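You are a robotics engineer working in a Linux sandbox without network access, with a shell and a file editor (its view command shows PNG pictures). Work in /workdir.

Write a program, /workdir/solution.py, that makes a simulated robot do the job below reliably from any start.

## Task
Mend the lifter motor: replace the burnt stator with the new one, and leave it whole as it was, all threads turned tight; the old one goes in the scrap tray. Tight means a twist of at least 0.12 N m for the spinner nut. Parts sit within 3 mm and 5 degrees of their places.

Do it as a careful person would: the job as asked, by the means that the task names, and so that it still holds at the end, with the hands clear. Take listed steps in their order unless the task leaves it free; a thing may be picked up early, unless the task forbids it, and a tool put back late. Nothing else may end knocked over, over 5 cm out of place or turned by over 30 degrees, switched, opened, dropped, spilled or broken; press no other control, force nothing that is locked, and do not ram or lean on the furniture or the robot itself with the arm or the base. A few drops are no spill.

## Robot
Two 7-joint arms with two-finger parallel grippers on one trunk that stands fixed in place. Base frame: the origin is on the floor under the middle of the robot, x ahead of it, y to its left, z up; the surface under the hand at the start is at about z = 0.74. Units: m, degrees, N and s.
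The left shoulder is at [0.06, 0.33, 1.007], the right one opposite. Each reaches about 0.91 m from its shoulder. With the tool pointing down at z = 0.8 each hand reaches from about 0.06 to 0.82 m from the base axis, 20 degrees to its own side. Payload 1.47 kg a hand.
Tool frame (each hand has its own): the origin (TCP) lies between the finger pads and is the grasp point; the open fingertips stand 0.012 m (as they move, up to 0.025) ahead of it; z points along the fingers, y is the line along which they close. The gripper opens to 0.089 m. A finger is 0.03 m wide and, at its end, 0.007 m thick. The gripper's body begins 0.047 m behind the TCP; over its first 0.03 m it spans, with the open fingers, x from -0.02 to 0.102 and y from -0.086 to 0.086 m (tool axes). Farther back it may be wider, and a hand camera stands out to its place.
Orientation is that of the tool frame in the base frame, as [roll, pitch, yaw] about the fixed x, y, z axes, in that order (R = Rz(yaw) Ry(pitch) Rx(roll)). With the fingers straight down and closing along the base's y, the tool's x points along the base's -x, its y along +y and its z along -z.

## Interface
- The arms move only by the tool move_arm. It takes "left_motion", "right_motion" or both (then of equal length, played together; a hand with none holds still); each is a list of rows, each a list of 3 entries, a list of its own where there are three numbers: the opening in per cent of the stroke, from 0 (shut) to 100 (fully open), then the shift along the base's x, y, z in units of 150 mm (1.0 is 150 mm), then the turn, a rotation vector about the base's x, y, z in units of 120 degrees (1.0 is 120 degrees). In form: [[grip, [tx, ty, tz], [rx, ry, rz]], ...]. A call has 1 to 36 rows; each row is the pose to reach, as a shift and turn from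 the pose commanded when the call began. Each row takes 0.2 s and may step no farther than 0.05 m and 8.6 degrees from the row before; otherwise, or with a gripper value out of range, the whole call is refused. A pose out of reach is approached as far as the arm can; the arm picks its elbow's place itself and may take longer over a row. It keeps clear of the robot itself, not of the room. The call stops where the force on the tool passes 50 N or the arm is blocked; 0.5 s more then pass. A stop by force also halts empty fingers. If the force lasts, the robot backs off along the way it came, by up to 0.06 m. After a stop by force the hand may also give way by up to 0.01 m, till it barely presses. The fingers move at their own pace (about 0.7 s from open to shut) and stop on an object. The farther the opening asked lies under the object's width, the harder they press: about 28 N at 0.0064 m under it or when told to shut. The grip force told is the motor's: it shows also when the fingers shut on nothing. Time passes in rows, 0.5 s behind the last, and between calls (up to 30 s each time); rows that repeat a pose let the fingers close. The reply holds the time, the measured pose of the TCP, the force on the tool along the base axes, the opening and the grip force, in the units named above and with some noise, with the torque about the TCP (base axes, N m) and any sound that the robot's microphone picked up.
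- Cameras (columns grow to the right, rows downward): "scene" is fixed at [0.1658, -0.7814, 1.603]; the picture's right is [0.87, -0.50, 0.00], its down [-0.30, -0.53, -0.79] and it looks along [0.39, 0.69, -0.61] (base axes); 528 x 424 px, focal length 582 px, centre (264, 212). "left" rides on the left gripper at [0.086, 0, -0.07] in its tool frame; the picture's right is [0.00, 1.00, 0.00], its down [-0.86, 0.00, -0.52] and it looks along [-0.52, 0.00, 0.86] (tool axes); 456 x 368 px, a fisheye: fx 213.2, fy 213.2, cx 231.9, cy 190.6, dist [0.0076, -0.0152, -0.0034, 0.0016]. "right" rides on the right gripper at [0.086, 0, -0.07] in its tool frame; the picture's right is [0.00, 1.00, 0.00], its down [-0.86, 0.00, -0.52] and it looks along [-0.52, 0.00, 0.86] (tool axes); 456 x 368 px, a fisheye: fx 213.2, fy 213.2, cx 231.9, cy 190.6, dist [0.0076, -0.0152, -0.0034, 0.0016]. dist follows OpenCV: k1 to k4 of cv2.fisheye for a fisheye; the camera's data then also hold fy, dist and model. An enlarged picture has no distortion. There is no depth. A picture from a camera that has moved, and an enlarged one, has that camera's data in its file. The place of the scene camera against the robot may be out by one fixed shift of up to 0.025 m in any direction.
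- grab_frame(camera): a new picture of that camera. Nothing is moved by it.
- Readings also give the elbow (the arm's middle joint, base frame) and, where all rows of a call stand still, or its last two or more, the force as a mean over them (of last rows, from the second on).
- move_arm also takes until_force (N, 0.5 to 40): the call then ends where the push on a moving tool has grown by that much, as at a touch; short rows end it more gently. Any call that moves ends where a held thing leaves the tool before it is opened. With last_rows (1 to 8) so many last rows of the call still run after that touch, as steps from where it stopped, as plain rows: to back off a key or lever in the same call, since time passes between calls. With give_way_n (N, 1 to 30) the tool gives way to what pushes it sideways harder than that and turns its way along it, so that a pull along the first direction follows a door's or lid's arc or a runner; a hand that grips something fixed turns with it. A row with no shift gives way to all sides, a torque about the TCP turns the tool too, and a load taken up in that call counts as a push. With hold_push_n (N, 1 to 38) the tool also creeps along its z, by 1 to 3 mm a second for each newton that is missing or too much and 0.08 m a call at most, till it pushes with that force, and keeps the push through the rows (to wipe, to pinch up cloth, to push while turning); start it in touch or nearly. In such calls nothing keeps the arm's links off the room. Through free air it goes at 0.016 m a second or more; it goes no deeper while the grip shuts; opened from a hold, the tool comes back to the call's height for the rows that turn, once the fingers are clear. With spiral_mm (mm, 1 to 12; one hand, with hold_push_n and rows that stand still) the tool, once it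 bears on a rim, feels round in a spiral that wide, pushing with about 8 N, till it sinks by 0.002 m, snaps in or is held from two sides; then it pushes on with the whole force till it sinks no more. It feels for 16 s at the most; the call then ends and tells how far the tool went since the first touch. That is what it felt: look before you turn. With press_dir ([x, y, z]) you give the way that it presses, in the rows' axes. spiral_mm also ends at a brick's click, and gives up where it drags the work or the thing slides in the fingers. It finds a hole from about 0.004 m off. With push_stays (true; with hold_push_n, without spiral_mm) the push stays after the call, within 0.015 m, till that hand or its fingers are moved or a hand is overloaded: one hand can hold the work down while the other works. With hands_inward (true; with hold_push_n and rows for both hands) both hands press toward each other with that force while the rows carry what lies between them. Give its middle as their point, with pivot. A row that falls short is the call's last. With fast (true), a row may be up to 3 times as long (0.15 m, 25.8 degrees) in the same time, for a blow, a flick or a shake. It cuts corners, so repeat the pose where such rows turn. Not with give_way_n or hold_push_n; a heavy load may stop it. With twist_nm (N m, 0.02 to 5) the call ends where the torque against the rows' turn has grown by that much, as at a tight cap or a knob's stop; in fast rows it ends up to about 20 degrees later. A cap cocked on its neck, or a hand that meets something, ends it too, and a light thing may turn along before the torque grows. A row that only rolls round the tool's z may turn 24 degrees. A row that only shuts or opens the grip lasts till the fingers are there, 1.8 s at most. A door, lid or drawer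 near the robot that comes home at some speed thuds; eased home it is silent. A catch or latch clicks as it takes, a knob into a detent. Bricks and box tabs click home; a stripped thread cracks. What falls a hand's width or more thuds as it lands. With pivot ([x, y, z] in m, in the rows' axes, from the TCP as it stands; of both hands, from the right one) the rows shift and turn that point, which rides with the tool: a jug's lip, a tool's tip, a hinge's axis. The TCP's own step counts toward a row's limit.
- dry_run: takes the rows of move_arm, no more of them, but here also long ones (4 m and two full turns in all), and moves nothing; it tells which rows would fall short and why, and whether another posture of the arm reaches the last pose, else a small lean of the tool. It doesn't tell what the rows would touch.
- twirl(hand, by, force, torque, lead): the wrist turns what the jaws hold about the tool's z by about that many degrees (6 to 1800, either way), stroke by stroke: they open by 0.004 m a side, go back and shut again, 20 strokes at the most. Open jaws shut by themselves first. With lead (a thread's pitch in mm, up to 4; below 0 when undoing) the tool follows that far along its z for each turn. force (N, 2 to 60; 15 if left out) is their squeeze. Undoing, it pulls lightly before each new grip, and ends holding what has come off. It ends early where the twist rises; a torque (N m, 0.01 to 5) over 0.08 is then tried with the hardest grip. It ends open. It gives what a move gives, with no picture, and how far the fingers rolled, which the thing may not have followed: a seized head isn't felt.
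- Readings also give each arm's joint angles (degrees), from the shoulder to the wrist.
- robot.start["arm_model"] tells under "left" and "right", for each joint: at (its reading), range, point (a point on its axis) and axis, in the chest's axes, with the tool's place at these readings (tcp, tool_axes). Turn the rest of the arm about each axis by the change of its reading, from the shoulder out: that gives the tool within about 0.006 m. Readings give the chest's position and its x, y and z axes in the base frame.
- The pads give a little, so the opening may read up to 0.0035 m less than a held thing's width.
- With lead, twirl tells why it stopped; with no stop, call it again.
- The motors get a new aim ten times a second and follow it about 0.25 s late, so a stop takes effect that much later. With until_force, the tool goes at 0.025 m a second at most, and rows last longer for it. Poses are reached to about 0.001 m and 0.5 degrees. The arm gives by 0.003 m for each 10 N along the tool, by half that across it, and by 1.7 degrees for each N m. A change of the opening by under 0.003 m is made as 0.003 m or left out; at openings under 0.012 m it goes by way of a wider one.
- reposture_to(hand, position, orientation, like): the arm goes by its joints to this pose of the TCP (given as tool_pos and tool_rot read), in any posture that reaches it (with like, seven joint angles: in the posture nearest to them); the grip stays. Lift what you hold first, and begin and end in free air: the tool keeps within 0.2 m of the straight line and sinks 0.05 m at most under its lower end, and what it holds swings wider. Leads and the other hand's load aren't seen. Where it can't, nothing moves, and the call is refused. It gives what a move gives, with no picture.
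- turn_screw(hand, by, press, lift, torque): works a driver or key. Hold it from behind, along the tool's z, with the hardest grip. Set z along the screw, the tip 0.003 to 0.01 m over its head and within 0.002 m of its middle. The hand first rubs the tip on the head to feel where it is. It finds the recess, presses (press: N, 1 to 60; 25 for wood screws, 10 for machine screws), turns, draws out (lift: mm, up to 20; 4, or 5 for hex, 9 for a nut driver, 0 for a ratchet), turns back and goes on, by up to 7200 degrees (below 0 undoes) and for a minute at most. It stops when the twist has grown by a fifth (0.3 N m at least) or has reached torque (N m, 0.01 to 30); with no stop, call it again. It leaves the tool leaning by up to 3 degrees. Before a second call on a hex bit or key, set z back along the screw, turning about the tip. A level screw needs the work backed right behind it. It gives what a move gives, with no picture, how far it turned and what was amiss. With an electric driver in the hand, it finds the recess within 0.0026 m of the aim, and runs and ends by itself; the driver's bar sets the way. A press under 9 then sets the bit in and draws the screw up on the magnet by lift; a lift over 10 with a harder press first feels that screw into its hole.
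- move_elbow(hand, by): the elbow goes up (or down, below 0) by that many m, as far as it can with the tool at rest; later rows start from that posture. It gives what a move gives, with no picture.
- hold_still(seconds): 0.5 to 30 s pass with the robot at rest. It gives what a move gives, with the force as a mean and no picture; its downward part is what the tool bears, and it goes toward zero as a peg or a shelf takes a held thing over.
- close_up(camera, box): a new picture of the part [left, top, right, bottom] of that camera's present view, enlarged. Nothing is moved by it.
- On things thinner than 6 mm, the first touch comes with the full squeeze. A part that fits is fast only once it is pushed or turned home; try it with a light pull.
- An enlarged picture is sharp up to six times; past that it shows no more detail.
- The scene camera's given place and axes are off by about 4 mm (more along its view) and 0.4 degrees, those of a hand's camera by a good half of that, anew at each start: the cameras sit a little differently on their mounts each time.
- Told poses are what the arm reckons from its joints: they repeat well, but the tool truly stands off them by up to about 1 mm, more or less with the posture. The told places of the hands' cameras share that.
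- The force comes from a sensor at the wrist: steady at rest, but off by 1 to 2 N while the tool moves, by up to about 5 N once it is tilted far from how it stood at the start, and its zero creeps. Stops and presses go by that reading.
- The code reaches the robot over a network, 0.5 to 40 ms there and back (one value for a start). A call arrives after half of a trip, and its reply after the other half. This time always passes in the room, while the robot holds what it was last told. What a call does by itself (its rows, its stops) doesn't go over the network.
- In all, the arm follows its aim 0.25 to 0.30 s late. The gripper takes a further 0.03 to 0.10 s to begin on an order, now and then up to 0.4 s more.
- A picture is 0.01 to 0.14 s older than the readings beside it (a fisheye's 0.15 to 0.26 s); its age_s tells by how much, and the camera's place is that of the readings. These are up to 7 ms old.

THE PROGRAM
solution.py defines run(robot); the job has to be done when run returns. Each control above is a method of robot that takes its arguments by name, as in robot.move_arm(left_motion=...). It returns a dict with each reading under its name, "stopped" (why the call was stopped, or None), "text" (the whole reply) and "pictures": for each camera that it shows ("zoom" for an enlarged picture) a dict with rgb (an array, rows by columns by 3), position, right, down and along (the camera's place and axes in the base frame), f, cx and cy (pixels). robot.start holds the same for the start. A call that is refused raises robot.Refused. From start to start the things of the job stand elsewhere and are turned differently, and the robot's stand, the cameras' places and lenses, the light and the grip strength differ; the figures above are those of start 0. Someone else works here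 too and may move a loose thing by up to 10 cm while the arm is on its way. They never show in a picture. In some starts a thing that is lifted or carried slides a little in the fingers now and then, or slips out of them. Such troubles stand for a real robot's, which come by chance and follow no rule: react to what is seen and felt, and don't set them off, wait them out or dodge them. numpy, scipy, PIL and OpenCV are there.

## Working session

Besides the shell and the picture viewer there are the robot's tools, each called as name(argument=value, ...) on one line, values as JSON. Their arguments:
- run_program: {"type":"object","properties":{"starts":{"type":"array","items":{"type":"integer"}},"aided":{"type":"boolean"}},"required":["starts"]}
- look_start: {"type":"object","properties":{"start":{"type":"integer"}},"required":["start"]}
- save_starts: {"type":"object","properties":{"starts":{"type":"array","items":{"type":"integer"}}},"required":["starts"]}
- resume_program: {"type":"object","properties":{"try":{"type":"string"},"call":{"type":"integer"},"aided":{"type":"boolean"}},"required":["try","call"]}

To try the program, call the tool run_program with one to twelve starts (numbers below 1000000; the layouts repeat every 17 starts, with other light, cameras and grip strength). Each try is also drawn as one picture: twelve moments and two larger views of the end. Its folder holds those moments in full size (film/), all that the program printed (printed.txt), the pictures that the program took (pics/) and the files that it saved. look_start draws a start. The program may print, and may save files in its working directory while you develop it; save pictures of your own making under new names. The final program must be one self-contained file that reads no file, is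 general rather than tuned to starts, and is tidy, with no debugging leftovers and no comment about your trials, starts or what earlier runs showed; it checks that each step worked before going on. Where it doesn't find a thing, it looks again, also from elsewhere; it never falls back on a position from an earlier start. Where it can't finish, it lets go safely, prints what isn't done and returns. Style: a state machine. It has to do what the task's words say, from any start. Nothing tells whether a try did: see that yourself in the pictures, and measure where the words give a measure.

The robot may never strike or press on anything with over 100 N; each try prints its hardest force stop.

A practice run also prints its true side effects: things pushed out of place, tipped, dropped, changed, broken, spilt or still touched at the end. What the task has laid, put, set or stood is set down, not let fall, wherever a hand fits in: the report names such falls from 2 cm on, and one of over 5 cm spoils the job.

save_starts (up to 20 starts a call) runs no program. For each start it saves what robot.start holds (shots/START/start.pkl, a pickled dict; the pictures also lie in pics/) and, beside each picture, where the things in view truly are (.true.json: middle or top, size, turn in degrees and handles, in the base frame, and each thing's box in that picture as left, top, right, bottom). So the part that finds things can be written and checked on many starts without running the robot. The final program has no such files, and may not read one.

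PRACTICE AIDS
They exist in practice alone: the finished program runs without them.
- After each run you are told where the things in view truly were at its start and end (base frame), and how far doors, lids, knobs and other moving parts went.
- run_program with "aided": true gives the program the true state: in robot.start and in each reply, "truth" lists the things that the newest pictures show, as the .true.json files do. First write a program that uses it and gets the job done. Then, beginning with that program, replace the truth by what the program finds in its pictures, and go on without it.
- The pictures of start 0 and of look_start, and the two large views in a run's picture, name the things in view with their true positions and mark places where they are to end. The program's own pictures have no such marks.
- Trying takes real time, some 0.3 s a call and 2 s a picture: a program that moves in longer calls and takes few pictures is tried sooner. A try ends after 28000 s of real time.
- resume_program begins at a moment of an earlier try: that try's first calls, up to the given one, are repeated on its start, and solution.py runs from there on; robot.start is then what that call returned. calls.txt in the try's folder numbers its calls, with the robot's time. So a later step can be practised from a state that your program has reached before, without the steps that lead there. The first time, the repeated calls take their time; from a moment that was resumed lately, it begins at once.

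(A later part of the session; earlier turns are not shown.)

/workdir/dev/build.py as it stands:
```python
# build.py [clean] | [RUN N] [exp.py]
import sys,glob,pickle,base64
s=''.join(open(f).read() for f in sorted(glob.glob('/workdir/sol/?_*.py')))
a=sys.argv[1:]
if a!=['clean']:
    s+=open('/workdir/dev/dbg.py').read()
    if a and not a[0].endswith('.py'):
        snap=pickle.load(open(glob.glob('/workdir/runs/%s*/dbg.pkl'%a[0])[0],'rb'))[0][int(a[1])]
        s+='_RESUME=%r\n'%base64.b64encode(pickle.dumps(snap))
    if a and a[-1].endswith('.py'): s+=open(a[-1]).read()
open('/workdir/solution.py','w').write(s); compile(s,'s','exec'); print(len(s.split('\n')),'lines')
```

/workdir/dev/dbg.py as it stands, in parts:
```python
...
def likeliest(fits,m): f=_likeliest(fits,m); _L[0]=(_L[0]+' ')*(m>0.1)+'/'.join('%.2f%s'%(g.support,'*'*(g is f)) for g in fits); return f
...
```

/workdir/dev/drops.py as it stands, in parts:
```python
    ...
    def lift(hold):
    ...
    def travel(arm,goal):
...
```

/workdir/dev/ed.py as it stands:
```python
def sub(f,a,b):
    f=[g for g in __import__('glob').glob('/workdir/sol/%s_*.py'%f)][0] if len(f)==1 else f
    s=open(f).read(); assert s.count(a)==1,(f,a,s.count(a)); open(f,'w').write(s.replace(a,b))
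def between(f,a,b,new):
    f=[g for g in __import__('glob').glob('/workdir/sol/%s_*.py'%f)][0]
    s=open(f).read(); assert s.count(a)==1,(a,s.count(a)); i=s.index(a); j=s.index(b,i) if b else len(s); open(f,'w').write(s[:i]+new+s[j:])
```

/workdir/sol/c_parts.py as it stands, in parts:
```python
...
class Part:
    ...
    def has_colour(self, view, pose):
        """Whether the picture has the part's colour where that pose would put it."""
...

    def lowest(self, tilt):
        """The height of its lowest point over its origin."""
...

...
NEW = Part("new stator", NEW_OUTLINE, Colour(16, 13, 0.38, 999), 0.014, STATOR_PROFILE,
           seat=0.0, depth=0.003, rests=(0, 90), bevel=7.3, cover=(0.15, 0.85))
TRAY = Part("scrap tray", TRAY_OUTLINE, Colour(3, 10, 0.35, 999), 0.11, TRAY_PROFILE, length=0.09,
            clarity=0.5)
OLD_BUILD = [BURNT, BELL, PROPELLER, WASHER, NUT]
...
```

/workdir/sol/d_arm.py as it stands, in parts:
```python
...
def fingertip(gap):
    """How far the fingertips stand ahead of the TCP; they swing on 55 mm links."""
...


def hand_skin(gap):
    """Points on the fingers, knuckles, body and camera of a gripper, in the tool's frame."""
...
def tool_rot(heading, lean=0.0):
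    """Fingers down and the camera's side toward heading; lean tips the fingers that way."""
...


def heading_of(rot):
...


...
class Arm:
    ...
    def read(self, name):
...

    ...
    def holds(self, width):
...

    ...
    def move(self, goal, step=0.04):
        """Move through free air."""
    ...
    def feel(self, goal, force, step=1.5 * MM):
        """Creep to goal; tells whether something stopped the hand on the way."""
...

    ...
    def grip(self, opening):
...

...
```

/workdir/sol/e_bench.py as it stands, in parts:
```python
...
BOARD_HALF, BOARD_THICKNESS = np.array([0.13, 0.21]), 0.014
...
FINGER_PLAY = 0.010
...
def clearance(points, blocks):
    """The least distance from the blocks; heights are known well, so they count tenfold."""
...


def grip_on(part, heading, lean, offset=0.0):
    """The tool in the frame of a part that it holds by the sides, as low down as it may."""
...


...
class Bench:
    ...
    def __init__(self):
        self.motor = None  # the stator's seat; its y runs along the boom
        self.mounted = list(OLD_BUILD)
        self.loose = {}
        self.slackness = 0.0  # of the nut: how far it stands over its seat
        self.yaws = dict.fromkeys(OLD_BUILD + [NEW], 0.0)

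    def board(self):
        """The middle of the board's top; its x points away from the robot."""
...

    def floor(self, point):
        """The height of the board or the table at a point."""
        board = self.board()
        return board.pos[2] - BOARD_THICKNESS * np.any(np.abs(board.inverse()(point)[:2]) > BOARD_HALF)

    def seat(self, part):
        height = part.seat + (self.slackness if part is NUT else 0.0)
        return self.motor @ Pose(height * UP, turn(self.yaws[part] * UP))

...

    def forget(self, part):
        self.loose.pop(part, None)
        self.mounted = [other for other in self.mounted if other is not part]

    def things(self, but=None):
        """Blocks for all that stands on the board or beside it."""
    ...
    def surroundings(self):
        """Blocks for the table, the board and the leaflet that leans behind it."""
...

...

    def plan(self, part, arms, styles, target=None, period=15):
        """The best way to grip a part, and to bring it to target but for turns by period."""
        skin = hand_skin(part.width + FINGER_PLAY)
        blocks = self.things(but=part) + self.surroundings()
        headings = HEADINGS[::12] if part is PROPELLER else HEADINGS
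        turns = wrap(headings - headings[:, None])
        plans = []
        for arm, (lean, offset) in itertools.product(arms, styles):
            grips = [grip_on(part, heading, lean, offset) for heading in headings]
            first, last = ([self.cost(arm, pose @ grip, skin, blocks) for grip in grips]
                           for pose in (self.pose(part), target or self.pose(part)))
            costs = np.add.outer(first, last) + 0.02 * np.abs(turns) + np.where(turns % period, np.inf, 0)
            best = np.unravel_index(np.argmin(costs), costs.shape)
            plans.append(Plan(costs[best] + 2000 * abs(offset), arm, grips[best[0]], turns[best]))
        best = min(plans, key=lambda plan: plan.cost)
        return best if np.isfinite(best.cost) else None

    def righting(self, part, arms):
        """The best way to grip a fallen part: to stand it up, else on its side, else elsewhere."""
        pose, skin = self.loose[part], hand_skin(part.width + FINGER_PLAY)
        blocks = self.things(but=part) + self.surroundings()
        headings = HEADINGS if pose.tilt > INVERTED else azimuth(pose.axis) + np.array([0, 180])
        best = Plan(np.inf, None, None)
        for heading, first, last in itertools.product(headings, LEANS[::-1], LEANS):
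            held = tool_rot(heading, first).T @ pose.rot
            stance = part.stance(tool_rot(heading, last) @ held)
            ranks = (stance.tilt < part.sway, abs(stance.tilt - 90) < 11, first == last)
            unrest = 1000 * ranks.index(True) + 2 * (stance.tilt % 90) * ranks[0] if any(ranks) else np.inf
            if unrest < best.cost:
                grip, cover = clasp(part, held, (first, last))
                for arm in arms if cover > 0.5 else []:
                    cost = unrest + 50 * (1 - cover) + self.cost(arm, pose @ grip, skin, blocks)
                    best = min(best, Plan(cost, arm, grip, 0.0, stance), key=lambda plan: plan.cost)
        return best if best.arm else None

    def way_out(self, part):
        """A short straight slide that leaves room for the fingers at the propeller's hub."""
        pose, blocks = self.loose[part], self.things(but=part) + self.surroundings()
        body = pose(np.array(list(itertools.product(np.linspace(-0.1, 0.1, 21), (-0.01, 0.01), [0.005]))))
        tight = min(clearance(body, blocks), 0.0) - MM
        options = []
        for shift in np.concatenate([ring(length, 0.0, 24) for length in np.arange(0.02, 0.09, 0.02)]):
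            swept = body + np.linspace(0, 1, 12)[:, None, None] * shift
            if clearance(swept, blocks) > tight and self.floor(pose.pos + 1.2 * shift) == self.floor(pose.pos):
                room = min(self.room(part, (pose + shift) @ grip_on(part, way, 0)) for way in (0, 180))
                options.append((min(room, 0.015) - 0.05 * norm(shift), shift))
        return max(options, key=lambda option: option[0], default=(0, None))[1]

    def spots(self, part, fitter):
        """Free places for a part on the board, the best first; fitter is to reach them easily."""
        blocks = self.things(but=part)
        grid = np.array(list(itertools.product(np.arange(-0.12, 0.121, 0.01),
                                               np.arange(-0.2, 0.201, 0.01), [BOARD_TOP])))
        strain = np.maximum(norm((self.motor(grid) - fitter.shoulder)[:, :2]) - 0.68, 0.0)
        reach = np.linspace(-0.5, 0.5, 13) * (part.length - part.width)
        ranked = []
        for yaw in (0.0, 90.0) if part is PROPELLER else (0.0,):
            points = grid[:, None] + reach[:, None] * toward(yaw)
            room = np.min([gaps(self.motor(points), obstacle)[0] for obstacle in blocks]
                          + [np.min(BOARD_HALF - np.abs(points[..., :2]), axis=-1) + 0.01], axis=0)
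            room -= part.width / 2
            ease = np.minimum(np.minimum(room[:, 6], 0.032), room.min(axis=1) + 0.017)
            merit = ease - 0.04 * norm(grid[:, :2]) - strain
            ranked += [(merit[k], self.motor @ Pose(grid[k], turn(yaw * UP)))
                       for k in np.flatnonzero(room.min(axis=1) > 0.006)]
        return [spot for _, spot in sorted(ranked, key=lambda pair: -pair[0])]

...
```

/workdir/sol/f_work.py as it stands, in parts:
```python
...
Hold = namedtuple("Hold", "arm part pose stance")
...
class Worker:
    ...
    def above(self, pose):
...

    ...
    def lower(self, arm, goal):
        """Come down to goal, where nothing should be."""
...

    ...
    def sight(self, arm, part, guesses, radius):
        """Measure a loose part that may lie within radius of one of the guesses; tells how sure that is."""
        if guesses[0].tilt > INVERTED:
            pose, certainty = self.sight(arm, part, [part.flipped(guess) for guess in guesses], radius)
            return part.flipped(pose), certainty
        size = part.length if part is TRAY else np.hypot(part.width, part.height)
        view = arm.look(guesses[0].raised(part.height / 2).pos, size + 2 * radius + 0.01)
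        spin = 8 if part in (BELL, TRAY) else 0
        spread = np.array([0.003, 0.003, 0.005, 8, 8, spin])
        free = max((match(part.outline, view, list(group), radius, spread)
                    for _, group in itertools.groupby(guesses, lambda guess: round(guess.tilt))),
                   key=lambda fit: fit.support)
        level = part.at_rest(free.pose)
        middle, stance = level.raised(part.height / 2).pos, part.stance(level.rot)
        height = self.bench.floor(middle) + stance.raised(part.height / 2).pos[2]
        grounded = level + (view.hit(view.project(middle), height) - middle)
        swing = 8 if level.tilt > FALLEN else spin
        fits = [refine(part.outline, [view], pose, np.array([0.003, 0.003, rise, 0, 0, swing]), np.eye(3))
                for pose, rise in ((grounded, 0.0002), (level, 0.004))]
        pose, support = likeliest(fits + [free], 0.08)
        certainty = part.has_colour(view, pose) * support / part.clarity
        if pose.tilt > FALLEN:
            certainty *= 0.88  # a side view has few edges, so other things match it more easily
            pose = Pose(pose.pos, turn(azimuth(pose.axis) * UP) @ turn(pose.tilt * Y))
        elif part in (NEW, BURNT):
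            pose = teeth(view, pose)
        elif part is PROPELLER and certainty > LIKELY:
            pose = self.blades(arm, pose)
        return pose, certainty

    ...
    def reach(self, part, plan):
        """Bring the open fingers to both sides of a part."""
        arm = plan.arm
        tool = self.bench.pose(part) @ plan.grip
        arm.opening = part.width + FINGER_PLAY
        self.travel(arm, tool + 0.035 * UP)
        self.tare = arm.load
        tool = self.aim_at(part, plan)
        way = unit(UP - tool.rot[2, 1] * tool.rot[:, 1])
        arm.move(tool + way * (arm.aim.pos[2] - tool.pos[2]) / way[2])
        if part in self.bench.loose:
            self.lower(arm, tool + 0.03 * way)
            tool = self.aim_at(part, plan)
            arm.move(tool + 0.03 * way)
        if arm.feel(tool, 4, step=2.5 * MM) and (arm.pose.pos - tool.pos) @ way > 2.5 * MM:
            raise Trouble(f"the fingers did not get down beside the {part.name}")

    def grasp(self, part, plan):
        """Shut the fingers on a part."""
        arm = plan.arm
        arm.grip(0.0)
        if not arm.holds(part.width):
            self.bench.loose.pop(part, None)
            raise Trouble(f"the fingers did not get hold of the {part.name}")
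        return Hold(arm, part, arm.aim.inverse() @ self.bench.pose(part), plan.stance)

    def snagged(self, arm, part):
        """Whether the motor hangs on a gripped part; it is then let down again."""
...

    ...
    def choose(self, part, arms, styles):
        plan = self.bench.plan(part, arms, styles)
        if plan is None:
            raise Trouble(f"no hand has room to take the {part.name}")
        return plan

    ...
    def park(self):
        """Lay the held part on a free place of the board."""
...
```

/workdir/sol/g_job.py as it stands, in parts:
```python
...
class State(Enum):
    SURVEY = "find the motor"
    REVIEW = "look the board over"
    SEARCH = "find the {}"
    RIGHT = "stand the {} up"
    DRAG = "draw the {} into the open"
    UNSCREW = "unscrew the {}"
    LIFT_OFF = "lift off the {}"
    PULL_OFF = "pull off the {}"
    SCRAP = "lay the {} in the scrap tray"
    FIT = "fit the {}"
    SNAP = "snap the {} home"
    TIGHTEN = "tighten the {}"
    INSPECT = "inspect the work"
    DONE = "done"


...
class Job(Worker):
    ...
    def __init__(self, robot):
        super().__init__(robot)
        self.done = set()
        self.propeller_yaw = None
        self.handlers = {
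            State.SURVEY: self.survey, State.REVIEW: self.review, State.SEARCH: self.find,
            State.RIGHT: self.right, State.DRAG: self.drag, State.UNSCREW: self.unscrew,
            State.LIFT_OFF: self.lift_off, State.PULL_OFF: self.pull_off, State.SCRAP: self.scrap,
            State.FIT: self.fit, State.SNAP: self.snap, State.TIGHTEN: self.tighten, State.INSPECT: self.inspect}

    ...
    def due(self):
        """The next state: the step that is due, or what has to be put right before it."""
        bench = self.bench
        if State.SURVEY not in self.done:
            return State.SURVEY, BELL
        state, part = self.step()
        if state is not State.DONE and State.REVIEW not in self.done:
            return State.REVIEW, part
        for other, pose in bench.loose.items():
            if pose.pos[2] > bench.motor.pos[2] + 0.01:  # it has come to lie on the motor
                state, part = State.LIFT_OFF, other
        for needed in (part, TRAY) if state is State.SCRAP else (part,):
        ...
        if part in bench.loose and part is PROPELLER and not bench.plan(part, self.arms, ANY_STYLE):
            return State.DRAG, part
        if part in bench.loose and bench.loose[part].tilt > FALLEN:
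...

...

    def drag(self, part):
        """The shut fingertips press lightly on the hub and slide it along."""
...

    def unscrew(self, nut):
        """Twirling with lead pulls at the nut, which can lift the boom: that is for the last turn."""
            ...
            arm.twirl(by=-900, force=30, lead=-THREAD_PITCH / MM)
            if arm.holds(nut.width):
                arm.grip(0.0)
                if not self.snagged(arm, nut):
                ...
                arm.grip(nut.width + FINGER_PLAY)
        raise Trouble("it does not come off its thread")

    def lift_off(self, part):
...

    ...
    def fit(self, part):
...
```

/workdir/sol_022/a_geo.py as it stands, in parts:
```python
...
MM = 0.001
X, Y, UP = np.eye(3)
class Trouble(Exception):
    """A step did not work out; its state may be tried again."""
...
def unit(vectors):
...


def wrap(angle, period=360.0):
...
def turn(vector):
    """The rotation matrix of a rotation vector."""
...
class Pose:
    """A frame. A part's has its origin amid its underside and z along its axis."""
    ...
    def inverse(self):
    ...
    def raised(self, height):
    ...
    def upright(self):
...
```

```bash
cd /workdir && python - <<'E'
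exec(open('dev/ed.py').read())
between('e','    def floor(self, point):','    def seat(self','''    def floor(self, point, margin=0.0):
        """The height of the board at a point that is on it by that margin, else of the table."""
        board = self.board()
        beyond = np.any(np.abs(board.inverse()(point)[:2]) > BOARD_HALF - margin)
        return board.pos[2] - BOARD_THICKNESS * beyond

    def sunk(self, part, pose):
        """Whether a pose would have a part reach into what it lies on."""
        return pose.pos[2] + part.lowest(pose.tilt) < self.floor(pose.pos, part.width / 2) - 0.002

''')
sub('f','''        pose, support = likeliest(fits + [free], 0.08)
        certainty = part.has_colour(view, pose) * support / part.clarity
''','''        fits.append(free)
        pose = likeliest(fits[:1] + [fit for fit in fits if not self.bench.sunk(part, fit.pose)], 0.08).pose
        certainty = part.has_colour(view, pose) * max(fit.support for fit in fits) / part.clarity
''')
sub('e','''        self.yaws = dict.fromkeys(OLD_BUILD + [NEW], 0.0)
''','''        self.yaws = dict.fromkeys(OLD_BUILD + [NEW], 0.0)
        self.missed = {part: [] for part in self.yaws}  # headings from which a grip has failed
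''')
sub('e','''            costs = np.add.outer(first, last) + 0.02''','''            first += self.aversion(part, self.pose(part).yaw + headings)
            costs = np.add.outer(first, last) + 0.02''')
sub('e','''    def plan(self, part,''','''    def aversion(self, part, headings):
        """The cost of coming at a part from a side where that has failed."""
        return 40 * np.sum(np.abs(wrap(np.subtract.outer(headings, self.missed[part]))) < 50, axis=-1)

    def plan(self, part,''')
sub('e','''            first, last = ([self.cost(arm, pose @ grip, skin, blocks) for grip in grips]
''','''            first, last = (np.array([self.cost(arm, pose @ grip, skin, blocks) for grip in grips])
''')
sub('e',"cost = unrest + 50 * (1 - cover) + self.cost(arm, pose @ grip, skin, blocks)","cost = (unrest + 50 * (1 - cover) + self.aversion(part, heading)\n                            + self.cost(arm, pose @ grip, skin, blocks))")
sub('f','''        arm.opening = part.width + FINGER_PLAY
        self.travel(arm, tool + 0.035 * UP)
''','''        self.bench.missed[part].append(heading_of(tool.rot))
        arm.opening = part.width + FINGER_PLAY
        self.travel(arm, tool + 0.035 * UP)
''')
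sub('f','''            raise Trouble(f"the fingers did not get down beside the {part.name}")
''','''            raise Trouble(f"the fingers did not get down beside the {part.name}")
        self.bench.missed[part].clear()
''')
between('e','    def way_out(','    def spots(','''    def way_out(self, part, arms):
        """A push on a blade that swings the hub into the open: its cost, arm, start and shift."""
        skin, blocks = hand_skin(0.0), self.things(but=part) + self.surroundings()
        body = np.array(list(itertools.product(np.linspace(-0.06, 0.1, 17), (-0.01, 0.01), [0.005])))
        options = []
        for end, side, stroke in itertools.product((0, 180), (-1, 1), (0.035, 0.05, 0.07)):
            blade = self.loose[part].upright() @ Pose((0, 0, 0), turn(end * UP))
            swung = blade @ Pose(-0.09 * X, turn(side * np.degrees(stroke / 0.18) * UP)) @ Pose(0.09 * X)
            room = max(self.room(part, swung @ grip_on(part, way, 0)) for way in (0, 180))
            merit = 6000 * min(room, 0.015) + 3000 * min(clearance(swung(body), blocks), 0.0) - 200 * stroke
            shift = side * stroke * blade.rot[:, 1]
            for arm, station, way in itertools.product(arms, (0.06, 0.075, 0.09), (0, 180)):
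                tips = blade((station, -side * 0.022, 0))
                tips[2] = max(self.floor(tips, -0.02), self.floor(tips + shift, -0.02)) + 0.002
                start = Pose(tips, blade.rot @ tool_rot(way)).raised(-fingertip(0.0))
                cost = max(self.cost(arm, start + share * shift, skin, blocks) for share in np.linspace(0, 1, 4))
                options.append((cost - merit, arm, start, shift))
        return min(options, key=lambda option: option[0])

''')
between('g','    def drag(self','    def unscrew(','''    def shove(self, part):
        cost, arm, start, shift = self.bench.way_out(part, self.arms)
        if np.isfinite(cost):
            arm.opening = 0.0
            self.travel(arm, start)
            self.lower(arm, start)
            arm.feel(start + shift, 6, step=2.5 * MM)
            arm.move(arm.aim + -0.004 * unit(shift))
            arm.move(self.above(arm.aim))
        self.bench.forget(part)

''')
sub('g','DRAG = "draw the {} into the open"','SHOVE = "push the {} into the open"')
sub('g','State.DRAG: self.drag','State.SHOVE: self.shove')
sub('g','return State.DRAG, part','return State.SHOVE, part')
between('g','''            if arm.holds(nut.width):
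                arm.grip(0.0)''','''        raise Trouble("it does not come off''','''            hold = self.grasp(nut, plan)
            if not self.snagged(arm, nut):
                self.lift(hold)
                return self.park()
            arm.grip(nut.width + FINGER_PLAY)
''')
sub('f','''        return Hold(arm, part, arm.aim.inverse() @ self.bench.pose(part), plan.stance)''','''        return Hold(arm, part, plan.grip.inverse(), plan.stance)''')
sub('g','''        if plan is None:
            return self.lift_off(stator)
''','''        if plan is None and bench.in_tray(stator):
            bench.forget(stator)
            return self.done.add(State.SCRAP)
        if plan is None:
            return self.lift_off(stator)
''')
sub('e','''    def forget(self, part):''','''    def in_tray(self, part):
        if part not in self.loose or TRAY not in self.loose:
            return False
        middle = self.loose[TRAY].inverse()(self.loose[part].raised(part.height / 2).pos)
        return np.all(np.abs(middle) < [TRAY.length / 2, TRAY.width / 2, TRAY.height])

    def forget(self, part):''')
E
grep -n "arm.aim.inverse" sol/*.py; python dev/build.py 022_start0 203; grep -n "^STATE" runs/022_start0/log.txt | sed -n 9,14p
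```

```text
1785 lines
193:STATE 177 FIT bell t 447.6
216:STATE 197 SNAP bell t 480.9
223:STATE 203 FIT propeller t 493.0
238:STATE 218 FIT propeller t 514.9
258:STATE 242 FIT propeller t 540.5
262:STATE 244 FIT propeller t 540.5
```

resume_program(try="022_start0", call=203, aided=true)

```text
start 0: the program ran to its end; ended at 877 s after 143 calls; force stops 0; side effects: none; picture: runs/028_start0/film.png
truly, at the start (base frame, m): new stator middle [0.596, -0.175, 0.761], turned 148.0 degrees; lifter propeller middle [0.64, 0.03, 0.808], turned -90.0 degrees; propeller washer middle [0.64, 0.03, 0.816], turned -90.0 degrees; motor bell middle [0.64, 0.03, 0.804], turned -90.0 degrees; spinner nut middle [0.64, 0.03, 0.832], turned -90.0 degrees; scrap tray top [0.704, -0.086, 0.758], turned 122.0 degrees; motor boom middle [0.64, 0.096, 0.774], turned -90.0 degrees; motor repair board middle [0.64, 0.03, 0.755], turned -90.0 degrees
truly, at the end (base frame, m): new stator middle [0.64, 0.031, 0.785], turned -120.0 degrees; lifter propeller middle [0.64, 0.031, 0.808], turned -90.0 degrees; propeller washer middle [0.64, 0.031, 0.816], turned -96.0 degrees; motor bell middle [0.64, 0.031, 0.804], turned -90.0 degrees; spinner nut middle [0.64, 0.031, 0.832], turned -153.0 degrees; burnt stator middle [0.705, -0.085, 0.765], turned -87.0 degrees; scrap tray top [0.704, -0.086, 0.758], turned 122.0 degrees; orange crew t-shirt middle [0.399, -0.55, 0.77], its own corners (two of the hem, then the upper outer ends) [[0.321, -0.529, 0.742], [0.387, -0.579, 0.745], [0.386, -0.636, 0.741], [0.343, -0.461, 0.741]], the middle of its top edge [0.497, -0.575, 0.749], 18% lying open; motor boom middle [0.64, 0.096, 0.774], turned -90.0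 degrees; video plug middle [0.453, 0.658, 0.746], turned 90.0 degrees; scrap tray middle [0.704, -0.086, 0.766], turned 122.0 degrees; motor repair board middle [0.64, 0.03, 0.755], turned -90.0 degrees
The motor is mended, and the burnt stator lies in the scrap tray.
```

```bash
cd /workdir; wc -l sol/*.py; cat sol/g_job.py
```

```text
  103 sol/a_geo.py
  244 sol/b_vis.py
  131 sol/c_parts.py
  213 sol/d_arm.py
  264 sol/e_bench.py
  407 sol/f_work.py
  320 sol/g_job.py
 1682 total

# ----------------------------------------------------------------------------- the job

class State(Enum):
    SURVEY = "find the motor"
    REVIEW = "look the board over"
    SEARCH = "find the {}"
    RIGHT = "stand the {} up"
    SHOVE = "push the {} into the open"
    UNSCREW = "unscrew the {}"
    LIFT_OFF = "lift off the {}"
    PULL_OFF = "pull off the {}"
    SCRAP = "lay the {} in the scrap tray"
    FIT = "fit the {}"
    SNAP = "snap the {} home"
    TIGHTEN = "tighten the {}"
    INSPECT = "inspect the work"
    DONE = "done"


ATTEMPTS = 8
BELL_TOP = 0.0178
THREAD_PITCH = 0.001
THREAD_LENGTH = 0.006
TIGHTENING_TORQUE = 0.2
NUDGES = MM * np.array([(0, 0, 0), (1.2, 0, 0), (-1.2, 0, 0), (0, 1.2, 0), (0, -1.2, 0),
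                        (2.4, 0, 0), (-2.4, 0, 0)])


class Job(Worker):
    """The state machine. What is known of the bench decides which state comes next."""

    def __init__(self, robot):
        super().__init__(robot)
        self.done = set()
        self.propeller_yaw = None
        self.handlers = {
            State.SURVEY: self.survey, State.REVIEW: self.review, State.SEARCH: self.find,
            State.RIGHT: self.right, State.SHOVE: self.shove, State.UNSCREW: self.unscrew,
            State.LIFT_OFF: self.lift_off, State.PULL_OFF: self.pull_off, State.SCRAP: self.scrap,
            State.FIT: self.fit, State.SNAP: self.snap, State.TIGHTEN: self.tighten, State.INSPECT: self.inspect}

    def step(self):
        """The step of the repair that is due, and the part that it is about."""
        mounted = self.bench.mounted
        if BURNT in mounted[:-1]:
            return {NUT: State.UNSCREW, BELL: State.PULL_OFF}.get(mounted[-1], State.LIFT_OFF), mounted[-1]
        if State.SCRAP not in self.done:
            return State.SCRAP, BURNT
        if BELL in mounted and State.SNAP not in self.done:
            return State.SNAP, BELL
        if mounted[-1:] == [PROPELLER] and abs(wrap(self.bench.yaws[PROPELLER] - self.propeller_yaw, 180)) > 3.5:
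            return State.LIFT_OFF, PROPELLER
        if len(mounted) < len(NEW_BUILD):
            return State.FIT, NEW_BUILD[len(mounted)]
        return next((state for state in (State.TIGHTEN, State.INSPECT) if state not in self.done), State.DONE), NUT

    def due(self):
        """The next state: the step that is due, or what has to be put right before it."""
        bench = self.bench
        if State.SURVEY not in self.done:
            return State.SURVEY, BELL
        state, part = self.step()
        if state is not State.DONE and State.REVIEW not in self.done:
            return State.REVIEW, part
        for other, pose in bench.loose.items():
            if pose.pos[2] > bench.motor.pos[2] + 0.01:  # it has come to lie on the motor
                state, part = State.LIFT_OFF, other
        for needed in (part, TRAY) if state is State.SCRAP else (part,):
            if not bench.knows(needed):
                return State.SEARCH, needed
        if part in bench.loose and part is PROPELLER and not bench.plan(part, self.arms, ANY_STYLE):
            return State.SHOVE, part
        if part in bench.loose and bench.loose[part].tilt > FALLEN:
            return State.RIGHT, part
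        return state, part

    def run(self):
        attempts = Counter()
        state, part = self.due()
        while state is not State.DONE and attempts[state, part] < ATTEMPTS:
            attempts[state, part] += state is not State.REVIEW
            self.done.discard(State.REVIEW)
            try:
                self.handlers[state](part)
            except Trouble as trouble:
                print(f"Setback while trying to {state.value.format(part.name)}: {trouble}.")
                self.recover()
            state, part = self.due()
        for arm in self.arms:
            with suppress(Trouble):
                self.travel(arm, arm.home)
        if state is State.DONE:
            print("The motor is mended, and the burnt stator lies in the scrap tray.")
        else:
            print(f"Not done: could not {state.value.format(part.name)}, nor do what follows.")

    def recover(self):
        """Free the hands: lift them clear, and lay down what is still held."""
        with suppress(Trouble):
            if self.hold:
                self.check_hold()
        for arm in sorted(self.arms, key=lambda arm: arm is self.helper):
            with suppress(Trouble):
                if not (self.hold and self.hold.arm is arm) and arm.opening < arm.gap - 3 * MM:
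                    arm.grip(arm.gap + FINGER_PLAY)
                arm.move(self.above(arm.aim))
        self.helper = None
        for lay_down in (self.park, self.park, self.park, self.let_down):
            for arm in self.arms:
                with suppress(Trouble):
                    if arm.cramped:
                        arm.relax()
            with suppress(Trouble):
                if self.hold:
                    lay_down()

    # --- the states

    def survey(self, _):
        for arm in self.arms:
            self.travel(arm, arm.home)
            arm.calibrate()
        self.find_motor()
        for arm in sorted(self.arms, key=lambda arm: arm is self.nearest(self.bench.motor.pos)):
            self.balance_colours(arm)
        self.bench.yaws[PROPELLER] = 90.0
        self.measure(self.approach_motor(), PROPELLER)
        self.propeller_yaw = self.bench.yaws[PROPELLER]
        self.done.add(State.SURVEY)

    def review(self, _):
        """Search for all that has been moved, or has not been seen since it was lost."""
        self.done.add(State.REVIEW)
        wanted = NEW_BUILD + [TRAY] + ([] if State.SCRAP in self.done else [BURNT])
        for part in self.strays() + [part for part in wanted if not self.bench.knows(part)]:
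            with suppress(Trouble):
                self.find(part)

    def right(self, part):
        plan = self.bench.righting(part, self.arms)
        if plan is None:
            self.bench.forget(part)
            raise Trouble("no hand has room to take it")
        self.take(part, plan)
        self.park()

    def shove(self, part):
        cost, arm, start, shift = self.bench.way_out(part, self.arms)
        if np.isfinite(cost):
            arm.opening = 0.0
            self.travel(arm, start)
            self.lower(arm, start)
            arm.feel(start + shift, 6, step=2.5 * MM)
            arm.move(arm.aim + -0.004 * unit(shift))
            arm.move(self.above(arm.aim))
        self.bench.forget(part)

    def unscrew(self, nut):
        """Twirling with lead pulls at the nut, which can lift the boom: that is for the last turn."""
        for _ in range(6):
            plan = self.choose(nut, self.arms, CENTRED)
            self.reach(nut, plan)
            arm, turns = plan.arm, (THREAD_LENGTH - self.bench.slackness) / THREAD_PITCH
            if turns > 1.3:
                arm.twirl(by=-360 * min(turns - 0.5, 3), force=30, torque=0.6)
                continue
            arm.twirl(by=-900, force=30, lead=-THREAD_PITCH / MM)
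            hold = self.grasp(nut, plan)
            if not self.snagged(arm, nut):
                self.lift(hold)
                return self.park()
            arm.grip(nut.width + FINGER_PLAY)
        raise Trouble("it does not come off its thread")

    def lift_off(self, part):
        self.take(part, self.choose(part, self.arms, ANY_STYLE))
        self.park()

    def pull_off(self, bell):
        """The bell is snapped on and the boom lies loose, so the other hand holds the boom down."""
        bench = self.bench
        helper = self.nearest(bench.motor(Y))
        puller = next(arm for arm in self.arms if arm is not helper)
        rot = turn(-30 * bench.motor.rot[:, 0]) @ tool_rot(bench.board().yaw)
        press = Pose((0, 0.072, -0.002), bench.motor.rot.T @ rot).raised(-fingertip(0.0))
        helper.opening = STROKE
        self.travel(helper, bench.motor @ press)
        self.measure_motor(helper)
        helper.grip(0.0)
        helper.move(self.above(bench.motor @ press))
        self.lower(helper, bench.motor @ press + 0.008 * UP)
        if not helper.feel(bench.motor @ press + -0.006 * UP, 4):
            raise Trouble("the boom is not felt")
        helper.play([helper.aim + -0.009 * UP])
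        self.helper = helper
        plan = self.choose(bell, [puller], [(45, 0.0)])
        self.reach(bell, plan)
        hold = self.grasp(bell, plan)
        puller.feel(puller.aim + 0.014 * UP, 35, step=0.8 * MM)
        self.lift(hold)
        self.helper = None
        helper.move(helper.aim + 0.06 * (UP + 0.6 * bench.motor.rot[:, 1]))
        self.park()

    def scrap(self, stator):
        bench = self.bench
        plan = bench.plan(stator, self.arms, ANY_STYLE, bench.loose[TRAY].raised(TRAY_FLOOR))
        if plan is None and bench.in_tray(stator):
            bench.forget(stator)
            return self.done.add(State.SCRAP)
        if plan is None:
            return self.lift_off(stator)
        self.take(stator, plan)
        self.stand_back(bench.loose[TRAY].raised(TRAY_FLOOR) @ Pose((0, 0, 0), turn(plan.turn * UP)), 0.05, 0.0)
        floor = self.measure(plan.arm, TRAY).raised(TRAY_FLOOR)
        cost, target = bench.best_turn(self.hold, floor)
        if not np.isfinite(cost):
            raise Trouble("the hand has no room in the tray")
        self.set_down(target)
        bench.forget(stator)
        self.done.add(State.SCRAP)

    def fit(self, part):
        bench = self.bench
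        if part is NEW:
            bench.yaws[part] = bench.yaws[BURNT]
        if part is PROPELLER:
            bench.yaws[part] = self.propeller_yaw
        bench.slackness = THREAD_LENGTH
        period = {NUT: 15, NEW: 30}.get(part, 360)
        plan = bench.plan(part, self.arms, CENTRED if part is NUT else ANY_STYLE, bench.seat(part), period)
        if plan is None:
            return self.lift_off(part)
        self.take(part, plan)
        arm = plan.arm
        bench.yaws[part] += plan.turn
        self.stand_back(bench.seat(part), 0.02, 0.04)
        self.measure_motor(arm)
        self.slide_on()
        if part is NUT:
            arm.twirl(by=720, force=30, lead=THREAD_PITCH / MM)
        self.release()
        bench.mounted.append(part)
        arm.move(self.above(arm.aim))
        self.measure_seat(arm, part)
        if part not in bench.mounted:
            raise Trouble("it is not seen on its seat")

    def slide_on(self):
        """Lower the held part over the post or shaft, feeling round if it lands on the top."""
        arm, part = self.hold[:2]
        seat = self.bench.seat(part)
        entry = self.bench.top() - seat.pos[2] + 0.003
        arm.move(self.above(self.tool_for(seat)))
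        for nudge in NUDGES @ turn(heading_of(arm.aim.rot) * UP).T:
            if not self.measure_hold() or part is NUT and not self.can_twirl():
                raise Trouble("it sits badly in the fingers")
            arm.move(self.tool_for(seat) + nudge + entry * UP)
            arm.feel(self.tool_for(seat) + nudge + -0.012 * UP, 7, step=1.2 * MM)
            self.check_hold()
            if self.is_down(seat) or self.measure_hold() and self.is_down(seat):
                return
            arm.move(Pose([*arm.aim.pos[:2], self.tool_for(seat).pos[2] + entry], arm.aim.rot))
        raise Trouble("it does not slide on")

    def can_twirl(self):
        """Whether the held part is straight in the fingers, and they reach down to its wall."""
        _, part, pose, _ = self.hold
        return pose.tilt > 176 and pose.pos[2] - fingertip(part.width) < part.wall.max() - 0.004

    def is_down(self, seat):
        return self.hold.arm.pose.pos[2] - self.tool_for(seat).pos[2] < 0.004

    def snap(self, bell):
        """The bell would slip in a grip, so the fingertips push on it, astride its collar."""
        bench = self.bench
        arm = self.nearest(bench.motor.pos)
        arm.opening = 0.023
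        push = Pose(BELL_TOP * UP, tool_rot(arm.outward(bench.motor.pos))).raised(-fingertip(arm.opening))
        self.travel(arm, push + bench.seat(bell).pos + 0.04 * UP)
        push += self.measure(arm, bell).pos
        arm.move(push + 0.035 * UP)
        if not arm.feel(push + -0.012 * UP, 4, step=2.5 * MM) or arm.pose.pos[2] > push.pos[2] + 0.005:
            raise Trouble("the fingertips do not come down on it")
        for force in (26, 36):
            arm.press(force)
            if "snap" in self.rig.heard.rpartition("pop")[2]:
                return self.done.add(State.SNAP)
        raise Trouble("no snap is heard")

    def tighten(self, nut):
        for _ in range(5):
            plan = self.choose(nut, self.arms, CENTRED)
            self.reach(nut, plan)
            reply = plan.arm.twirl(by=1080, force=30, lead=THREAD_PITCH / MM, torque=TIGHTENING_TORQUE)
            if "torque asked for" in (reply["stopped"] or ""):
                return self.done.add(State.TIGHTEN)
        raise Trouble("the twist does not rise")

    def inspect(self, nut):
        """See that the tight nut is down on the washer, and that the tray holds the burnt stator."""
        bench = self.bench
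        self.measure(self.approach_motor(), nut)
        if bench.slackness > 1.5 * MM:
            self.done.remove(State.TIGHTEN)
            self.unscrew(nut)
            raise Trouble("the nut stuck fast above its seat")
        tray = bench.loose.get(TRAY)
        if tray:
            floor = np.array(list(itertools.product(np.linspace(-0.04, 0.04, 21), np.linspace(-0.03, 0.03, 15), [0.01])))
            view = self.hover(tray.pos, 0.13).look(tray.pos, 0.12)
            if view.shows(BURNT.colour, tray(floor)[None]).mean() < 0.08:
                self.done.remove(State.SCRAP)
                raise Trouble("the burnt stator is not in the tray")
        self.done.add(State.INSPECT)


def run(robot):
    Job(robot).run()
```

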